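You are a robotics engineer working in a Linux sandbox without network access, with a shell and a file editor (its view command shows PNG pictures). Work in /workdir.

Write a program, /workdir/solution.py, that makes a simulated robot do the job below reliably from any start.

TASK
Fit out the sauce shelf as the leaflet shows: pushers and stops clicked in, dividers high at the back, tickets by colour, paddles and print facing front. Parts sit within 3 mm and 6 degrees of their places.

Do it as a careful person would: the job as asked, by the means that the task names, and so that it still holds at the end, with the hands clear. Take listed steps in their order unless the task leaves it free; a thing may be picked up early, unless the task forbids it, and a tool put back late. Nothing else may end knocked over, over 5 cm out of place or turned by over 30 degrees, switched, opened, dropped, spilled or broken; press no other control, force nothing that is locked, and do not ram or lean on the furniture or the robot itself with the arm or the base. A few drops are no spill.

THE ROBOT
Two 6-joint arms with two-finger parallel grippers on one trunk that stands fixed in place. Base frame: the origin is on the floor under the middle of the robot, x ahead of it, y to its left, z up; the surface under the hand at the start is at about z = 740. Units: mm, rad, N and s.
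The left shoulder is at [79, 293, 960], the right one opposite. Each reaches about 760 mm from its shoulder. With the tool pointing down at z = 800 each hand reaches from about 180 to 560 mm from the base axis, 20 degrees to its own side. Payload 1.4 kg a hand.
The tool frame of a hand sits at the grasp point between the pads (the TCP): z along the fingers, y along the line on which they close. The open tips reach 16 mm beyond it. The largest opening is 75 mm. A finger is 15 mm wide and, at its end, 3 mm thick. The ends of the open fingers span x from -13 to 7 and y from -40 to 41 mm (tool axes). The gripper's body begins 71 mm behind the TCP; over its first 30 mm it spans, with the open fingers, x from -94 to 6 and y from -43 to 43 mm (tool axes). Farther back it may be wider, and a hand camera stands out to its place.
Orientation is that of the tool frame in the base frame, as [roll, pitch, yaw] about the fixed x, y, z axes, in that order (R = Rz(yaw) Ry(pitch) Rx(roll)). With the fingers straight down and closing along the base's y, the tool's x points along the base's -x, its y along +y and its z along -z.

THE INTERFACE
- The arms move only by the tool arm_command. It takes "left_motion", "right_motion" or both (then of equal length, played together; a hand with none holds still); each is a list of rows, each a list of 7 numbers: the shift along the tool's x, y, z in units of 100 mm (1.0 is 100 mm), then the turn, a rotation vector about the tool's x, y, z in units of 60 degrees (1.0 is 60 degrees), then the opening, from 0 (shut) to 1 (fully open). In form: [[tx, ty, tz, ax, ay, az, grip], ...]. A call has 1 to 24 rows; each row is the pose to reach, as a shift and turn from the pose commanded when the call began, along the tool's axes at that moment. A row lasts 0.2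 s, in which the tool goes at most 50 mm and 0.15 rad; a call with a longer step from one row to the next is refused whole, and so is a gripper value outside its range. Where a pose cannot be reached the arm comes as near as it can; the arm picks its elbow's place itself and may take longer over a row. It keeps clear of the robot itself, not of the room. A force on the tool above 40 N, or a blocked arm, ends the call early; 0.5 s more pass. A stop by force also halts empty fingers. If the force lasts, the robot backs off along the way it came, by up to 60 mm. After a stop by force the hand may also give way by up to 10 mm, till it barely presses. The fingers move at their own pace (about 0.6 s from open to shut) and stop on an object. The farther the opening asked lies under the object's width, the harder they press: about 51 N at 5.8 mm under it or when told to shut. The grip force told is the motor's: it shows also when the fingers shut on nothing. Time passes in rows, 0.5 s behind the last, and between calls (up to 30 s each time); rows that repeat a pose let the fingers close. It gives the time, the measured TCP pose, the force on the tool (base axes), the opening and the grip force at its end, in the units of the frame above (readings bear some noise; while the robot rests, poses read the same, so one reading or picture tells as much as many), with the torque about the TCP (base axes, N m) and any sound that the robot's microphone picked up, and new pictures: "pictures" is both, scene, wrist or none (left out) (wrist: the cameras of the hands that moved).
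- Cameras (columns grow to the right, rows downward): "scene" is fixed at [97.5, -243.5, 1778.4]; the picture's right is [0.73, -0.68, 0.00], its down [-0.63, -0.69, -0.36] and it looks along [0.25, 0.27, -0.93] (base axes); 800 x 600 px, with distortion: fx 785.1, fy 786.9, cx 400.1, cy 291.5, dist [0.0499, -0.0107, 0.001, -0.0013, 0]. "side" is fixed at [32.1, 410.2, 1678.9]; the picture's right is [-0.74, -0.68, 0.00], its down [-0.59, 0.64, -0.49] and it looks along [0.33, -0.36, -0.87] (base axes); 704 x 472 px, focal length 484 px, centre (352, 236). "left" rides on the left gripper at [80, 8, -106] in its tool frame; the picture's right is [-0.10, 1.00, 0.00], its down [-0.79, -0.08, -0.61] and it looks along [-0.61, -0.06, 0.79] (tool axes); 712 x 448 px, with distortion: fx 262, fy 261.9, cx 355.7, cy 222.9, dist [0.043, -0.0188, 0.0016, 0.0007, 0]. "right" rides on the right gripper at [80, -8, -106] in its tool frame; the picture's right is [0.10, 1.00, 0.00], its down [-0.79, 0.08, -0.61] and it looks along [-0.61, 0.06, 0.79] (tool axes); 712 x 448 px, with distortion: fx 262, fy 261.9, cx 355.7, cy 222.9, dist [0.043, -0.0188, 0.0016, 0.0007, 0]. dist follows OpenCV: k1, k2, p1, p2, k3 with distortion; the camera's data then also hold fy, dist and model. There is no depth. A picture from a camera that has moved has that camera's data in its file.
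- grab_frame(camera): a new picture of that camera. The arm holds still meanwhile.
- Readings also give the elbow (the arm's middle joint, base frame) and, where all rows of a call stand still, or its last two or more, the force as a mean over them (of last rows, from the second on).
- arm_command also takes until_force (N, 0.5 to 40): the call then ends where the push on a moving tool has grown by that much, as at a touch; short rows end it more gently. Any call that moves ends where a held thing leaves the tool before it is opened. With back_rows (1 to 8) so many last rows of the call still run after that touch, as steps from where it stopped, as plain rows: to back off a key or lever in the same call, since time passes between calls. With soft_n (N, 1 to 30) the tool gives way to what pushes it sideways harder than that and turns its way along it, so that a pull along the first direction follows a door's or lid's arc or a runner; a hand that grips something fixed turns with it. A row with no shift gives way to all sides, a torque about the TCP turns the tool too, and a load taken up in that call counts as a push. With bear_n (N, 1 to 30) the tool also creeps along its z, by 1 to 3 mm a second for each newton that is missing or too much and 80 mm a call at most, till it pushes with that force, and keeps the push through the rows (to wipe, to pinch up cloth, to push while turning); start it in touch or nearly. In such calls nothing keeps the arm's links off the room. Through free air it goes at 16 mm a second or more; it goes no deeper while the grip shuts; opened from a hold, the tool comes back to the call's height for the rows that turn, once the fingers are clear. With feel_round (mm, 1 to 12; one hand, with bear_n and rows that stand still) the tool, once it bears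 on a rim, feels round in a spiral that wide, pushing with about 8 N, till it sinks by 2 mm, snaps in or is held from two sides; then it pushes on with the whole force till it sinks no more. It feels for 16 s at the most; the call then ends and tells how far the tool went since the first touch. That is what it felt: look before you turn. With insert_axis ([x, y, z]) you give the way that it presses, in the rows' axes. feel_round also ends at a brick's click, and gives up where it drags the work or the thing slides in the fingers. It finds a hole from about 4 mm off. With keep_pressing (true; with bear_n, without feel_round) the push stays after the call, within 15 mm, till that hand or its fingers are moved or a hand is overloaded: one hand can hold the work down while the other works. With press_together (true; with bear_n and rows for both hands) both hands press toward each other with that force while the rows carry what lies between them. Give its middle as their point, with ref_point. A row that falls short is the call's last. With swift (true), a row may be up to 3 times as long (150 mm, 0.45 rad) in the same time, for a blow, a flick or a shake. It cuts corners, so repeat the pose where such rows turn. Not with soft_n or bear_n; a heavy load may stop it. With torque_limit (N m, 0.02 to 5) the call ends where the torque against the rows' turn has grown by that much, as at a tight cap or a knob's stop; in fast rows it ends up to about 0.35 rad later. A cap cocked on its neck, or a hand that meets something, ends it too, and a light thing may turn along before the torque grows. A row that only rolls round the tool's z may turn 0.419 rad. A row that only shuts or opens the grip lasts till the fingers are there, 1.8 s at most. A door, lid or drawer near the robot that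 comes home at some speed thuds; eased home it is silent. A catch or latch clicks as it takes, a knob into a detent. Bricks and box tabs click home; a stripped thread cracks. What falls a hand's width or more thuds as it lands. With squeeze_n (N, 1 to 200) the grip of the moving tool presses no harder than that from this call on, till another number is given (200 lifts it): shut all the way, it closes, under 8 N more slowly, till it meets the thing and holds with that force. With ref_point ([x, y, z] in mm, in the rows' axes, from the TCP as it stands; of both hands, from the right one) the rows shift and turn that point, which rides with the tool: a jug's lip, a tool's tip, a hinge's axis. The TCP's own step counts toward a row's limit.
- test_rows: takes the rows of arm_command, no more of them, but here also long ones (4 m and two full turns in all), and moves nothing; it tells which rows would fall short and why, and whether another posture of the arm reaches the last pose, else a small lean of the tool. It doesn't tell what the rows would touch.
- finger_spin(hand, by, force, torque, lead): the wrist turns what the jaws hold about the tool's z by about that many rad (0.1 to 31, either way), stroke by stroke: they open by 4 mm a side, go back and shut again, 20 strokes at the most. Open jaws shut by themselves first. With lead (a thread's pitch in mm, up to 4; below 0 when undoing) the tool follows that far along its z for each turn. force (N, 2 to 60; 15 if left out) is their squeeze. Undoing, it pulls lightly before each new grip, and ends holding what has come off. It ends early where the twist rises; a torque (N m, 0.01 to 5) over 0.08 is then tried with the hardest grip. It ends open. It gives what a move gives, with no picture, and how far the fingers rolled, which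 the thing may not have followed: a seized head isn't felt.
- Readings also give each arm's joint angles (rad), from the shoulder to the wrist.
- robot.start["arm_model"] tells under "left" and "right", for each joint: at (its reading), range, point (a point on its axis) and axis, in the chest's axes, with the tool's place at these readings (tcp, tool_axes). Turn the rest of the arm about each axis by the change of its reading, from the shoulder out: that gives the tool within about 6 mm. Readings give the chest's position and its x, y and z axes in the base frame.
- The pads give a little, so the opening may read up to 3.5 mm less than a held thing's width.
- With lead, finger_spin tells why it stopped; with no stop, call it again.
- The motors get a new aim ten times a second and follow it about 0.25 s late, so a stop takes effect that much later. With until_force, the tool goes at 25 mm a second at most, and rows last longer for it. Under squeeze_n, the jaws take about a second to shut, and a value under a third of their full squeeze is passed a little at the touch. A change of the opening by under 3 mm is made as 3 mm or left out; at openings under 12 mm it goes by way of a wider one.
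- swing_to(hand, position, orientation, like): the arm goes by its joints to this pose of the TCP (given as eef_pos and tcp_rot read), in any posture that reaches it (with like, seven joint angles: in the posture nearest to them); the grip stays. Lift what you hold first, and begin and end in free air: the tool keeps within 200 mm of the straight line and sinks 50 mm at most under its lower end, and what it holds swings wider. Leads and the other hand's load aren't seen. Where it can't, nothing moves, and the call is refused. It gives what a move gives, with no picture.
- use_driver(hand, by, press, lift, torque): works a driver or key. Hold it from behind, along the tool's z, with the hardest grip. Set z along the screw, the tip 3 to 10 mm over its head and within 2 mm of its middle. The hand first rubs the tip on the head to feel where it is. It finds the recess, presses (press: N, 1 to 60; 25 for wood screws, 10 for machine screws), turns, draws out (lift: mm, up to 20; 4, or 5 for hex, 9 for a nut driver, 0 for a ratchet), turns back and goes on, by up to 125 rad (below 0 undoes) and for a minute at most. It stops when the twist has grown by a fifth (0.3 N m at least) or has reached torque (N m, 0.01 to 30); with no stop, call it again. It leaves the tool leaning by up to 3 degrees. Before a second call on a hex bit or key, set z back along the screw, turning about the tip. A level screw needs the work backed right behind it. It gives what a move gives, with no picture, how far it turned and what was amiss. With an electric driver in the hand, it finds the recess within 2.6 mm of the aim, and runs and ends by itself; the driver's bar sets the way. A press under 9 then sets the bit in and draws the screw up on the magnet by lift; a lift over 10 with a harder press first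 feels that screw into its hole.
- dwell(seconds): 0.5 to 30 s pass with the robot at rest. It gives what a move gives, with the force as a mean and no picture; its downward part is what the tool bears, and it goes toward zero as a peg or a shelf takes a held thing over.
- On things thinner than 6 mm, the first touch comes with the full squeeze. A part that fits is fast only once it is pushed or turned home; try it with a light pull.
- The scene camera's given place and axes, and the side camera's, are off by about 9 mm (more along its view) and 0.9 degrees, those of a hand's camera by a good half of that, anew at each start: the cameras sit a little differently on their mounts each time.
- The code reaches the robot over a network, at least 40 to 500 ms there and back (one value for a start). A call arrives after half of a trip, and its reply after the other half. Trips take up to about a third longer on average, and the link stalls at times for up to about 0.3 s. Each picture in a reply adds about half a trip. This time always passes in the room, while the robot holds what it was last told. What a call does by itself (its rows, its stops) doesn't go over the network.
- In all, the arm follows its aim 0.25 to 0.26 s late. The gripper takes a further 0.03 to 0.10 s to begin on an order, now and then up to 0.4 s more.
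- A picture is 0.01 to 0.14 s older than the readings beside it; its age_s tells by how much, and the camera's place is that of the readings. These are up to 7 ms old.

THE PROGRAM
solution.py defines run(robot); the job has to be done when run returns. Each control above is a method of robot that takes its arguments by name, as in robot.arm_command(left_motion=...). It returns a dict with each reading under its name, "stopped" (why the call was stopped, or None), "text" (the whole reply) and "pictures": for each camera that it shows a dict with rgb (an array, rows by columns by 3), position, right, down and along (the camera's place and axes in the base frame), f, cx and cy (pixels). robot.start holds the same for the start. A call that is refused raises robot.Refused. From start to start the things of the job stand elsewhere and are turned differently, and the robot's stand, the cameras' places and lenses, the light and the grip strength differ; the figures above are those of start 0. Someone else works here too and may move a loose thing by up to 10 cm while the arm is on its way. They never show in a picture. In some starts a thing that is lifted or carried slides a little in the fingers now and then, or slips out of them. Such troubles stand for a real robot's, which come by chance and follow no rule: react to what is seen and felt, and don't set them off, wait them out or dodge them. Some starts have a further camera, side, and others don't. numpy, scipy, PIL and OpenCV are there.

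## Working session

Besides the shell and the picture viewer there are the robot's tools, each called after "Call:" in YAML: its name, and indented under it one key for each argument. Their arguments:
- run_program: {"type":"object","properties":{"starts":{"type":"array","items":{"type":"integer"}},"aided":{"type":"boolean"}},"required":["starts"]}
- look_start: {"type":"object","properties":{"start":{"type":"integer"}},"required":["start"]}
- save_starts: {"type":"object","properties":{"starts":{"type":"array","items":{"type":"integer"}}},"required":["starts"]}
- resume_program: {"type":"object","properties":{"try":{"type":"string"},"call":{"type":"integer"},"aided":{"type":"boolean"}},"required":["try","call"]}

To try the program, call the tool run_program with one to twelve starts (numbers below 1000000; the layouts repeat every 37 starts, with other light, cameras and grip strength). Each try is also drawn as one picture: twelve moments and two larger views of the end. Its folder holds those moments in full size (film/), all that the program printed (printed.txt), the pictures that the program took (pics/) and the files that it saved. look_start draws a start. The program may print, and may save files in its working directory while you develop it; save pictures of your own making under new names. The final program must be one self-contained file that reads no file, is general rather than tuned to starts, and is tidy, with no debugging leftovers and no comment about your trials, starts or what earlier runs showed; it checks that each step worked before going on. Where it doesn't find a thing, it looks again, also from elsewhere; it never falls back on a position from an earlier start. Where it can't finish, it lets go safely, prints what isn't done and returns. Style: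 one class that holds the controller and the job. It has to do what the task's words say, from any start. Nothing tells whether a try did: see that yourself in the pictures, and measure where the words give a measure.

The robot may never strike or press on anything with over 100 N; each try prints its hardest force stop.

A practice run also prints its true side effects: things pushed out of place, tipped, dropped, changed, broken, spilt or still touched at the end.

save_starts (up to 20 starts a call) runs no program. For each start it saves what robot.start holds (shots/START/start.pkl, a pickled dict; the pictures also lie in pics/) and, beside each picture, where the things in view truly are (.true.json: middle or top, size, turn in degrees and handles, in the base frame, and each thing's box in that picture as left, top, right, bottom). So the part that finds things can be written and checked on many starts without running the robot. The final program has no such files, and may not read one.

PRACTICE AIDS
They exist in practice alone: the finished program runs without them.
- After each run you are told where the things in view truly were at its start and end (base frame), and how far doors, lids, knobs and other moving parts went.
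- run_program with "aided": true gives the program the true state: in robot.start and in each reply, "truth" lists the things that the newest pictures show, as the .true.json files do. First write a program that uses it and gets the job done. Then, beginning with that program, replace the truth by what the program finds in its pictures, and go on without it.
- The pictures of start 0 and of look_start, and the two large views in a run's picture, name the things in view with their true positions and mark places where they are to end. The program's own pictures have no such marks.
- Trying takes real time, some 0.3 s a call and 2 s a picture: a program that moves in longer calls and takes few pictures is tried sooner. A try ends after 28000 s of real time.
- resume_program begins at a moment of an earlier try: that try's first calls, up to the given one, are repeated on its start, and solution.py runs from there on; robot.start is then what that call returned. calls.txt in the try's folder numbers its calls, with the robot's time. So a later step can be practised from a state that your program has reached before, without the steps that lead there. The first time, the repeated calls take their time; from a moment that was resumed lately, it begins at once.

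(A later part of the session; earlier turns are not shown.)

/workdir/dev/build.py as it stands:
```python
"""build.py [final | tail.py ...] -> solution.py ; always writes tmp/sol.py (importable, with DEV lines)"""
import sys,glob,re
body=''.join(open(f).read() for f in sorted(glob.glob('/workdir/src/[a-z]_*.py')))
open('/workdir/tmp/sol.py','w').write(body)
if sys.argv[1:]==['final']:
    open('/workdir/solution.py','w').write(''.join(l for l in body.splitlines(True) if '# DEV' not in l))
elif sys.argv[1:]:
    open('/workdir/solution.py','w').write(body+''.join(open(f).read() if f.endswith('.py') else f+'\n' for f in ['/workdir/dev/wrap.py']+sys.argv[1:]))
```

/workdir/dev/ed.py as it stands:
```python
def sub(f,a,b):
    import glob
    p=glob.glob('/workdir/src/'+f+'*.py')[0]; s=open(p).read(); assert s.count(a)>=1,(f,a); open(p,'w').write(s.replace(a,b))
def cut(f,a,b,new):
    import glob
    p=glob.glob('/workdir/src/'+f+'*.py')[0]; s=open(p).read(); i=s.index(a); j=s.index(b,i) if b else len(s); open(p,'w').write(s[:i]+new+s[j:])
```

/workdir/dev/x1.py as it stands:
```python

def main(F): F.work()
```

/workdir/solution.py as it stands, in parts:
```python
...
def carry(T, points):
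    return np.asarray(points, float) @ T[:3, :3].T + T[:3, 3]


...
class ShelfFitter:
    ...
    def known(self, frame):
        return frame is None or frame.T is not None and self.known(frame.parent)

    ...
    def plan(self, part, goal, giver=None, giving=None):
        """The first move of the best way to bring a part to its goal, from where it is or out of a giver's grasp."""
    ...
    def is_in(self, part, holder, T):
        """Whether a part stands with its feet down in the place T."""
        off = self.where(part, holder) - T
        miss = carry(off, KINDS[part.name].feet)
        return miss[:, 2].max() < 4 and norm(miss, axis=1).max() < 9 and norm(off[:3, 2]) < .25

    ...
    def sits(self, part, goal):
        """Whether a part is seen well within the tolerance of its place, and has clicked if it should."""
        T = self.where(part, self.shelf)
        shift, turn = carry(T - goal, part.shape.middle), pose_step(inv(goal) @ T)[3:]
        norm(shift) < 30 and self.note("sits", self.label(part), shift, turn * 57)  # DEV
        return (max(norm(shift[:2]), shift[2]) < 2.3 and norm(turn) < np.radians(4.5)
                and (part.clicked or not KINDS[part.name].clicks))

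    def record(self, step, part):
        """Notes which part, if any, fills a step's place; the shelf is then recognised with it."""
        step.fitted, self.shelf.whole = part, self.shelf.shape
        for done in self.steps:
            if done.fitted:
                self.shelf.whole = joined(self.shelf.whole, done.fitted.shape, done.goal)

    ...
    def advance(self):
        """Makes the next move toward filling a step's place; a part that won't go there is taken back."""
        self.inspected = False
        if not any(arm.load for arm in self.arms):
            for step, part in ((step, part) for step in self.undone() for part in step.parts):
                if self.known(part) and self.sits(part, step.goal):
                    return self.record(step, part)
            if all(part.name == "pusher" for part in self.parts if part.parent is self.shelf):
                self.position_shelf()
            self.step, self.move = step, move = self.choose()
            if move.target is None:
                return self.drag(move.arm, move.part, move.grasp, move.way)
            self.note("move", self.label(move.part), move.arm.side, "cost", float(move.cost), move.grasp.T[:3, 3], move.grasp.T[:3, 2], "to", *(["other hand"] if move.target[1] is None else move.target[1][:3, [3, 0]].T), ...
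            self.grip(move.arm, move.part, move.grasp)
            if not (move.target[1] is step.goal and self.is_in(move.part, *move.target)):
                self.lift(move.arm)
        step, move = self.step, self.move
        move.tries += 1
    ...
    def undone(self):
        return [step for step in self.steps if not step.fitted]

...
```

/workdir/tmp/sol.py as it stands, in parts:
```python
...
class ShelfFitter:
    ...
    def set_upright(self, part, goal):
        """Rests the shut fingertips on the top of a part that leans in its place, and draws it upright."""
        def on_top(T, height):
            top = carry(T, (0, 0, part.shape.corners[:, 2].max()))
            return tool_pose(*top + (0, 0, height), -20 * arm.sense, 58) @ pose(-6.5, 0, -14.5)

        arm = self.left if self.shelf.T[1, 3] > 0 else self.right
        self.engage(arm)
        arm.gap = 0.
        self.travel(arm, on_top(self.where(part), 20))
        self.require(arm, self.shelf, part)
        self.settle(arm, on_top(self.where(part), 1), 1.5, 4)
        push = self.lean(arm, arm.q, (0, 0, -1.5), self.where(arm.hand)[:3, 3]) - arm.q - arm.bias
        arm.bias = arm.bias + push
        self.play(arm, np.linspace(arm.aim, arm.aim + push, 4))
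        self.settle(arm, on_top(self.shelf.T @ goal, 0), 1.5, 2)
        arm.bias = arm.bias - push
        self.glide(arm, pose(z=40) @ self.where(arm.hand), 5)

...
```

```bash
cd /workdir && export OMP_NUM_THREADS=1 && cat > tmp/e1.py <<'E'
import sys; sys.path.insert(0,'dev')
from ed import *
sub('h_','''            for step, part in ((step, part) for step in self.undone() for part in step.parts):
                if self.known(part) and self.sits(part, step.goal):
                    return self.record(step, part)
                if (part is self.header and self.known(part) and self.is_in(part, self.shelf, step.goal)
                        and not self.plan(part, step.goal)):
''','''            for step, part in ((step, part) for step in self.undone() for part in step.parts if self.known(part)):
                if self.sits(part, step.goal):
                    return self.record(step, part)
                if part is self.header and self.is_in(part, self.shelf, step.goal) and not self.plan(part, step.goal):
''')
sub('g_','top = carry(T, (0, 0, part.shape','top = carry(T, (1.5, 0, part.shape')
sub('g_','(0, 0, -1.5), self.where','(0, 0, -2), self.where')
E
python tmp/e1.py && python dev/build.py final && awk 'length>120' solution.py; python dev/build.py dev/x1.py; python -c "print([(s,s%37) for s in (7405,7410,7411,7412,7416,7429,7406,7426,7421,7404,7432,7408)])"; cat src/d_vision.py
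```

```text
[(7405, 5), (7410, 10), (7411, 11), (7412, 12), (7416, 16), (7429, 29), (7406, 6), (7426, 26), (7421, 21), (7404, 4), (7432, 32), (7408, 8)]
    # ------------------------------------------------------------ seeing

    def snap(self, camera):
        """A new picture, taken once the arms have come to rest."""
        self.take_reading(self.robot.dwell(seconds=.5))
        reading = self.robot.grab_frame(camera=camera.name)
        for arm in self.arms:
            arm.hand.shape = hand_shape(self.reading[arm.side + "_finger_gap"], arm.sense)
        return self.view_of(camera, reading["pictures"][camera.name])

    def view_of(self, camera, picture):
        return Record(camera=camera, T=self.where(camera),
                      hands=[(arm.hand.shape, self.where(arm.hand, camera)) for arm in self.arms],
                      image=cv2.GaussianBlur(picture["rgb"].astype(np.float32), (0, 0), .6),
                      focal=(picture["f"], picture.get("fy", picture["f"])), centre=(picture["cx"], picture["cy"]),
                      dist=picture.get("dist", np.zeros(5)))

    def scenery(self, view, thing):
        """All other things, in the camera's frame."""
        return [hand for hand in view.hands if not thing.arm] + [
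            (other.shape, inv(view.T) @ self.where(other)) for other in self.things()
            if other is not thing and not (thing.whole and other in self.fitted())]

    def form_of(self, thing):
        """The shape by which a thing is best recognised where it is now."""
        return (self.held(thing) and thing.shape.held or not thing.parent and thing.shape.loose
                or thing.whole or thing.shape)

    def outline(self, view, form, T, scenery):
        """The points of a shape's outline that the camera should see, and the change of colour at each."""
        eye = inv(T)[:3, 3]
        rays, pixels = unit(form.points - eye), project(view, carry(T, form.points))
        on = np.flatnonzero((np.einsum("nfi,ni->nf", form.faces, rays).prod(1) < 0) & in_frame(view, pixels))
        on = on[np.unique(np.c_[form.line[on], pixels[on] // 1.5], axis=0, return_index=True)[1]]
        faces, radius = form.faces[on], form.radius[on]
        outward = unit(np.cross(form.along[on], rays[on]))
        outward *= np.sign((outward * faces.sum(1)).sum(1, keepdims=True))
        points = form.points[on] + radius * (outward - faces.sum(1) / (1 + faces.prod(1).sum(1, keepdims=True)))
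        pixel = norm(points - eye, axis=1, keepdims=True) / view.focal[0]
        depth, _ = cast([(form, T, -.15)] + [(*other, 1.5) for other in scenery], np.zeros(3),
                        carry(T, form.points[on]))
        beside = carry(T, form.points[on] + 2 * pixel * outward)
        beyond, behind = cast([(form, T, 0)] + [(*other, 0) for other in scenery], np.zeros(3), beside)
        unknown = np.isinf(beyond) & ~self.hits_table(view, beside, 55)
        behind[unknown] = COLOURS["room"]
        own = np.array([body.colour for body in form.solids])[form.owner[on]]
        faint = norm(own - behind, axis=1) < 45
        contrast = unit(np.where(faint[:, None], 1, own - behind - form.by_hue * (own - behind).mean(1)[:, None]))
        seen = (depth >= 1) & (~faint | (own == COLOURS["clear"]).all(1))
        return Record(points=points[seen], along=form.along[on][seen], outward=outward[seen],
                      faces=faces[seen], owner=form.owner[on][seen],  # DEV
                      line=form.line[on][seen], contrast=contrast[seen], faint=faint[seen],
                      say=np.where(faint | unknown, .35, 1)[seen])

    def off_table(self, points):
        """How far points lie outside the part of the table on which the things stood at first."""
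        return (points[:, :2] @ self.table[:, :2].T + self.table[:, 2]).max(1)

    def hits_table(self, view, rays, margin):
        rays = rays @ view.T[:3, :3].T
        return self.off_table(view.T[:3, 3] + rays * (view.T[2, 3] - TABLE_Z) / np.maximum(-rays[:, 2:], 1e-3)) < margin

    def guesses(self, view, rim, T, cov, blur):
        """A few steps, within cov, that bring the outline near to edges of the picture."""
        some = self.random.permutation(len(rim.points))[:160]
        points, normals = rim.points[some], trace(view, rim, T)[1][some]
        slope = np.array([carry(T @ step_pose(1e-4 * e) - T, points) for e in np.eye(6)]) / 1e-4
        root, kept, scale = np.linalg.cholesky(cov), np.zeros((1, 6)), 1.2
        for _ in range(4):
            width = np.clip(blur * scale / 4, 1, 6)
            image = cv2.GaussianBlur(view.image, (0, 0), width * .7)
            draws = np.vstack([kept, kept[self.random.integers(len(kept), size=1200)]
                               + scale * self.random.normal(size=(1200, 6))])
            moved = project(view, carry(T, points) + np.tensordot(draws @ root.T, slope, 1))
            fall = ((sample(image, moved - width * normals) - sample(image, moved + width * normals))
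                    * rim.contrast[some]).sum(2)
            score = np.tanh(np.where(rim.faint[some], np.abs(fall), fall) / 30).mean(1) - .003 * (draws ** 2).sum(1)
            kept, scale = draws[np.argsort(-score)[:25]], scale * .45
        return kept[[0, 4, 12]] @ root.T

    def refine(self, view, form, T, cov, scenery, step, reaches):
        """Fits the outline to the edges by least squares, starting from the pose T moved by step."""
        fit = Record(step=step, share=0., count=0)
        for turn, reach in enumerate(reaches):
            if turn % 2 == 0:
                fit.rim = self.outline(view, form, T @ step_pose(fit.step), scenery)
            if len(fit.rim.points) < 15:
                return Record(step=step, share=0., count=0)
            pixels, normals, rate = trace(view, fit.rim, T @ step_pose(fit.step))
            offset, strength = seek_edges(view, fit.rim, pixels, normals, reach)
            wanted, miss = offset + rate @ fit.step, offset
            for width in (reach, reach / 2, reach / 3, reach / 3):
                trust = np.clip(strength / 8 - .2, 0, 1) / (1 + (miss / width) ** 2) ** 2
                shared = .2 ** 2 + (.12 * norm(rate[:, :3], axis=1)) ** 2       # the error common to an edge
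                weights = trust / (.4 ** 2 + np.bincount(fit.rim.line, trust)[fit.rim.line] * shared / 2)
                fit.weight, fit.pull = rate.T * weights @ rate, rate.T * weights @ wanted
                fit.step = np.linalg.solve(inv(cov) + fit.weight, fit.pull)
                miss = wanted - rate @ fit.step
            fit.good = (np.abs(miss) < np.maximum(1.1, .4 * norm(rate[:, :3], axis=1))) & (strength > 3)
            fit.share, fit.count = np.average(fit.good, weights=fit.rim.say), len(miss)
        return fit

    def best_fit(self, view, thing, noise=spread(.1, .1, .1, .06, .06, .06)):
        """Fits a thing near where it is expected; None if too little of it is in view."""
        (T, slope), form = self.relation(thing, view.camera), self.form_of(thing)
        cov, scenery = slope @ self.cov @ slope.T + noise, self.scenery(view, thing)
        rim = self.outline(view, form, T, scenery)
        if len(rim.points) < 25:
            return None
        rate = trace(view, rim, T)[2]
        blur = np.sqrt(np.quantile(((rate @ cov) * rate).sum(1), .7))
        steps = [np.zeros(6), *(self.guesses(view, rim, T, cov, blur) if blur > 2 else ())]
        fits = [self.refine(view, form, T, cov, scenery, step, (6, 4, 3, 2.5)) for step in steps]
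        fits.append(self.refine(view, form, T, cov, scenery, np.zeros(6), (2, 2.5)))
        for fit in fits:
            fit.slope, fit.noise = slope, noise
            fit.share *= min(2 * fit.count / len(rim.points), 1) * (fit.step @ inv(cov) @ fit.step < 60)
        self.note("fit", view, thing, T, cov, max(fits, key=lambda fit: fit.share), blur)  # DEV
        return max(fits, key=lambda fit: fit.share)

    def accept(self, view, fit, least=.7):
        """Takes a fit into the filter if the picture bears out that share of its outline."""
        if fit is None or fit.share < least:
            return False
        self.correct(fit.slope, fit.weight, fit.pull, fit.noise)
        view.T = self.where(view.camera)
        view.hands = [(arm.hand.shape, self.where(arm.hand, view.camera)) for arm in self.arms]
        return True

    def observe(self, view, thing, least=.7):
        return self.accept(view, self.best_fit(view, thing), least)

    def matches(self, view, placed, stances, centre, reach, grain, count=1):
        """Where on the table, within reach of centre, the picture looks like the shapes: (score, pose) pairs."""
        eye, foot = view.T[:3, 3], pose(*centre, TABLE_Z)
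        corners = np.vstack([carry(foot @ stance @ T, form.corners) for stance in stances for form, T in placed])
        level = corners[:, 2].mean()
        shadows = eye + (corners - eye) * (level - eye[2]) / (corners[:, 2:] - eye[2])
        half, shifts = int(np.abs(shadows[:, :2] - centre).max() / grain) + 6, int(reach / grain)

        def grid(n):
            xy = np.moveaxis(np.mgrid[-n:n + 1, -n:n + 1], 0, 2) * grain + centre
            return np.dstack([xy, np.full(xy.shape[:2], level)])

        rays = carry(inv(view.T), grid(half + shifts))
        pixels = project(view, rays)
        seen = in_frame(view, pixels)
        seen[seen] = cast([(*hand, 4) for hand in view.hands], np.zeros(3), rays[seen])[0] > 1
        if not seen.any():
            return []
        ground = tone(sample(view.image, pixels))
        ground[~seen] = np.median(ground[seen], axis=0)
        found = []
        for stance in stances:
            depth, colour = cast([(form, foot @ stance @ T, 0) for form, T in placed], eye,
                                 grid(half).reshape(-1, 3) - eye)
            mask = cv2.dilate(np.isfinite(depth).reshape(2 * half + 1, -1).astype(np.float32), np.ones((9, 9)))
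            model = cv2.GaussianBlur(tone(colour).reshape(*mask.shape, 3), (0, 0), .8)
            score = likeness(ground, model, mask)
            for _ in range(count):
                row, column = np.unravel_index(score.argmax(), score.shape)
                shift = pose((row - shifts) * grain, (column - shifts) * grain)
                found.append((score[row, column], shift @ foot @ stance))
                cv2.circle(score, (int(column), int(row)), int(40 / grain), -1, -1)
        return found

    def vacant(self, thing, T, margin):
        """Whether a thing at T would have its middle clear of the robot and, by margin, of all known things."""
        middle = carry(T, [thing.shape.middle])
        return ahead_of_robot(middle) > 15 and all(
            distance(other.shape.solids, carry(inv(self.where(other)), middle)) > margin - 7 * (other in self.holders)
            for other in self.things())

    def search(self, views, thing, centre, reach):
        """Seeks a thing on the table, as far as reach tiles ahead and aside from centre; all views have to agree."""
        self.put(thing, None, None)
        placed = [(thing.shape, np.eye(4))] + [(part.shape, part.T) for part in self.parts if part.parent is thing]
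        if thing.name in ("shelf", "rack"):
            grain, rough = 3, [pose(yaw=yaw) for yaw in (-14, 0, 14)]
            fine = [pose(yaw=yaw) for yaw in range(-20, 21, 5)]
        else:
            grain, rough, fine = 2, stances(thing.shape, 120), stances(thing.shape, 15)

        def ranked(poses, spots, *how):
            found = [match for view in views for at in spots for match in self.matches(view, placed, poses, at, *how)]
            return ((score, T) for score, T in sorted(found, key=lambda match: -match[0]) if self.vacant(thing, T, 15))

        best, tiles = (0, None), np.array(list(itertools.product(*(range(-n, n + 1) for n in reach)))) * 176 + centre
        for _, guess in distinct(ranked(rough, tiles, 88, 4, 2), thing, 35, 4)[:5]:
            for score, T in distinct(ranked(fine, [carry(guess, thing.shape.middle)[:2]], 24, grain), thing, 35, .35):
                share = self.agreement(views, thing, T, placed[1:]) if score > .4 else 0
                self.note("try", thing, T, score, share)  # DEV
                if share > .7 and share + score / 2 > best[0]:
                    best = share + score / 2, T
            if best[0] > 1.15:
                break
        if best[0]:
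            self.put(thing, None, best[1], on_table(best[1], 5, 7))
        return bool(best[0])

    def agreement(self, views, thing, T, load=()):
        """The share of a thing's outline that the views show, if it stands at about T with a load of placed shapes."""
        cov = on_table(T, 4, 6) + spread(2, 2, 2, .5, .5, .5)
        fits = [self.refine(view, self.form_of(thing), inv(view.T) @ T, cov,
                            self.scenery(view, thing) + [(form, inv(view.T) @ T @ U) for form, U in load],
                            np.zeros(6), (8, 5, 3, 2.5)) for view in views]
        shares = [fit.share for fit in fits if fit.count > 45]
        return np.mean(shares) if len(shares) >= min(2, len(views)) else 0.

    def evidence(self, view, part):
        """A grid of rays, each with how much more it shows the part than the scenery, and the scenery's depth."""
        rays = np.dstack([*np.mgrid[-170:171, -110:111] / 130, np.ones((341, 221))])
        pixels = project(view, rays)
        seen, rays = tone(sample(view.image, pixels)).reshape(-1, 3), rays.reshape(-1, 3)
        depth, colour = cast([(*other, 1) for other in self.scenery(view, part)], np.zeros(3), rays)
        sure = in_frame(view, pixels).ravel() & (np.isfinite(depth) | self.hits_table(view, rays, 50))
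        expected = tone(colour)
        for shade in np.unique(colour[sure], axis=0):
            same = sure & (colour == shade).all(1)
            expected[same] = np.median(seen[same], axis=0)
        own = tone(part.shape.solids[0].colour) + np.median((expected - tone(colour))[sure], axis=0)
        if part.name in ("ticket", "header"):
            sure = in_frame(view, pixels).ravel()
        odds = np.tanh((norm(seen - expected, axis=1) - norm(seen - own, axis=1)) / .15).clip(-.7) * sure
        odds = cv2.morphologyEx(odds.reshape(341, 221), cv2.MORPH_CLOSE, np.ones((5, 5)))
        return np.dstack([odds, depth.clip(0, 9999).reshape(odds.shape)]).astype(np.float32)

    def cover(self, view, evidence, points, turns, middles):
        """How much evidence a part, given by points round its middle, covers in each of many poses."""
        middles, turns = carry(inv(view.T), middles), view.T[:3, :3].T @ turns.as_matrix()
        area = np.abs(np.einsum("ni,nij->nj", unit(middles), turns)) @ unit(1 / points.std(0))
        points = points @ turns.transpose(0, 2, 1) + middles[:, None]
        found = sample(evidence, 130 * points[..., 1::-1] / np.maximum(points[..., 2:], 1) + (110, 170))
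        return area * (found[..., 0] * (points[..., 2] < found[..., 1] + 4)).mean(1)

    def landings(self, views, part, centre):
        """Poses near centre in which a fallen part explains the views, with their scores."""
        form, hinge, count = part.shape, unit(np.array(KINDS[part.name].feet[1])), 30000
        maps, points = [self.evidence(view, part) for view in views], filling(form, 90, self.random) - form.middle

        def rate(turns, middles):
            covers = [self.cover(view, found, points, turns, middles) for view, found in zip(views, maps)]
            return np.mean(covers, 0) - (norm(middles[:, :2] - centre, axis=1) / 400) ** 2

        wild = self.random.uniform(0, 1, (count, 1)) ** 2
        turns = (Rotation.from_rotvec(self.random.normal(0, (.3, .3, 2), (count, 3)) * wild)
                 * Rotation.from_matrix(part.last[:3, :3])
                 * Rotation.from_rotvec(self.random.normal(0, 1.2, (count, 1)) * hinge))
        middles = np.r_[centre, 0] + self.random.normal(size=(count, 3)) * (25 + 75 * wild)
        middles[:, 2] = TABLE_Z + self.random.uniform(0, 25, count) - (turns.as_matrix()[:, 2] @ points.T).min(1)
        order = np.argsort(-rate(turns, middles))
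        cells = np.c_[middles[:, :2] // 25, turns.as_matrix()[:, 2, 2].round()][order]
        kept = order[np.sort(np.unique(cells, axis=0, return_index=True)[1])[:80]]
        levers = 1.7 * np.sqrt(points.var(0).sum() - points.var(0))
        for number, scale in enumerate(np.geomspace(6, .7, 24)):
            steps = self.random.normal(0, scale, (2400, 6)) * (np.arange(2400) % 30 > 0)[:, None]
            if number == 6:                 # the worst poses make way for the best ones, turned over
                kept[-24:] = np.tile(kept[:8], 3)
                steps[-720:, 3:] += np.diag(np.pi * levers).repeat(240, 0)
            turns = turns[kept.repeat(30)] * Rotation.from_rotvec(steps[:, 3:] / levers)
            middles = middles[kept.repeat(30)] + steps[:, :3]
            scores = rate(turns, middles)
            kept = scores.reshape(80, 30).argmax(1) + 30 * np.arange(80)
            kept = kept[np.argsort(-scores[kept])]
        self.maps = maps  # DEV
        return [(scores[k], pose(*middles[k]) @ step_pose(np.r_[0, 0, 0, turns[k].as_rotvec()]) @ pose(*-form.middle))
                for k in kept]

    def search_fallen(self, views, part, centre):
        """Seeks a part that has fallen near centre: it may lie or lean on anything, or have come straight down."""
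        best, upright = (0, None), pose(*part.last[:2, 3], TABLE_Z, np.degrees(np.arctan2(*part.last[1::-1, 0])))
        across = np.cross(unit(np.array(KINDS[part.name].feet[1])), (0, 0, 1))
        below = [(.2, upright @ pose(*side * across[:2], z)) for side in (-7, 0, 7) for z in (0, 11, 22)]
        for score, T in below + distinct(self.landings(views, part, centre), part, 20, .5):
            share, T = self.triangulate(views, part, T, spread(4, 4, 4, 6, 6, 6))
            self.note("try", part, T, score, share)  # DEV
            if share > .8 - min(score, .5) / 3 and share + score / 2 > best[0] and self.vacant(part, T, 1):
                best = share + score / 2, T
        if best[0]:
            T = self.triangulate(views, part, best[1], spread(4, 4, 4, 9, 9, 9))[1]
            turn = 90 / norm(part.shape.corners - part.shape.middle, axis=1).max()
            self.put(part, None, T @ self.way_round(views, part, T), spread(2, 2, 2, turn, turn, turn))
            self.observe(views[-1], part)

    def way_round(self, views, part, T):
        """The half turn, if any, that a part's outline leaves open, judged by its print and its last pose."""
        def odds(turn):
            U, last = T @ turn, part.last
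            prior = U[2, 2] * last[2, 2] + .2 * U[:3, 1] @ last[:3, 1] - norm((U - last)[:2, 3]) / 60
            return prior + sum(5 * self.lettering(view, part, inv(view.T) @ U) for view in views if part.name in PRINT)

        upside_down = pose(z=part.shape.corners[:, 2].max(), roll=180)
        turns = [np.eye(4), pose(yaw=180), upside_down, upside_down @ pose(yaw=180)]
        return max(turns[:dict(stop=4, ticket=4, header=2).get(part.name, 1)], key=odds)

    def lettering(self, view, part, T):
        """Positive if there is print where a part at T should have it, negative if not, zero if that is hidden."""
        rays = carry(T, list(itertools.product(*PRINT[part.name])))
        depth, _ = cast([(*other, 4) for other in self.scenery(view, part)], np.zeros(3), rays)
        pixels = project(view, rays).reshape(33, 6, 2)
        hidden = ((1 - depth) * norm(rays, axis=1) > 8).reshape(33, 6) | ~in_frame(view, pixels)
        if hidden.any(1).mean() > .7 or unit(rays.mean(0)) @ T[:3, 0] < .25:
            return 0.
        return np.tanh(norm(sample(view.image, pixels)[~hidden.any(1)].std(0).mean(0)) / 22) - .5

    def triangulate(self, views, thing, T, cov):
        """Fits a thing near T to all the views at once: the share of its outline that they show, and its pose."""
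        step = np.zeros(6)
        for reach in (8, 5, 3, 2.5):
            fits = [self.refine(view, self.form_of(thing), inv(view.T) @ T @ step_pose(step), cov * (reach / 8) ** 4,
                                self.scenery(view, thing), np.zeros(6), [reach]) for view in views]
            fits = [fit for fit in fits if fit.count > 30]
            if len(fits) < 2:
                return 0., T
            weight = sum(fit.weight for fit in fits)
            step = np.linalg.solve(inv(cov) + weight, sum(fit.pull for fit in fits) + weight @ step)
        return np.mean([fit.share for fit in fits]), T @ step_pose(step)

    def slides(self, thing):
        """Where a thing may have slid unseen: poses, each with a covariance. A held one may swing at the fingertips."""
        T = thing.T
        if not self.held(thing):
            seated = thing.parent and (thing.clicked or thing.name != "pusher")
            return [(T, 4 * in_seat(thing) if seated else on_table(T, 6, 5))]
        sink = np.r_[-15 * self.where(thing)[2, :3], 0, 0, 0]
        swung = [pose(z=12, pitch=angle) @ pose(z=-12) @ T @ step_pose(sink) for angle in (-50, -25, 25, 50)]
        return [(T, in_hand(T, 4, 10)), (T, np.outer(sink, sink)), (T, in_hand(T, 10, 20)),
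                *((U, in_hand(U, 6, 10)) for U in swung)]

    def measure(self, view, thing):
        """Observes a thing that may have slid: True if it is there, False if not, None if it is hidden."""
        if self.held(thing):
            self.loosen(thing, in_hand(thing.T, .5, 1))
        first, T, cov = self.best_fit(view, thing), thing.T, self.cov
        if first is None:
            return None
        tries = [(max(.7, first.share + .15), first, T, cov)]
        for U, slide in self.slides(thing) if first.share < .75 else ():
            thing.T, self.cov = U, cov.copy()
            self.loosen(thing, slide)
            fit = self.best_fit(view, thing, spread(1, 1, 1, .3, .3, .3))
            if fit and fit.count > first.count / 2:
                tries.append((fit.share - .05 * (U is not T), fit, U, self.cov))
        _, fit, thing.T, self.cov = max(tries, key=lambda tried: tried[0])
        if self.cov is not cov:  # DEV
            self.note("SLID", self.label(thing), pose_step(inv(T) @ thing.T @ step_pose(fit.step)) * [1, 1, 1, 57, 57, 57], "swung" * (thing.T is not T))  # DEV
        return self.accept(view, fit, .5)

    def look(self, arm, *things):
        """Takes a picture from the hand, gets its bearings from what stands around, and measures the things."""
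        view = self.snap(arm.camera)
        for holder in sorted(filter(self.known, self.holders), key=lambda holder: norm((holder.T - view.T)[:3, 3])):
            if holder not in things:
                self.observe(view, holder)
        view.missing = [thing for thing in things if self.measure(view, thing) is False]
        return view
```

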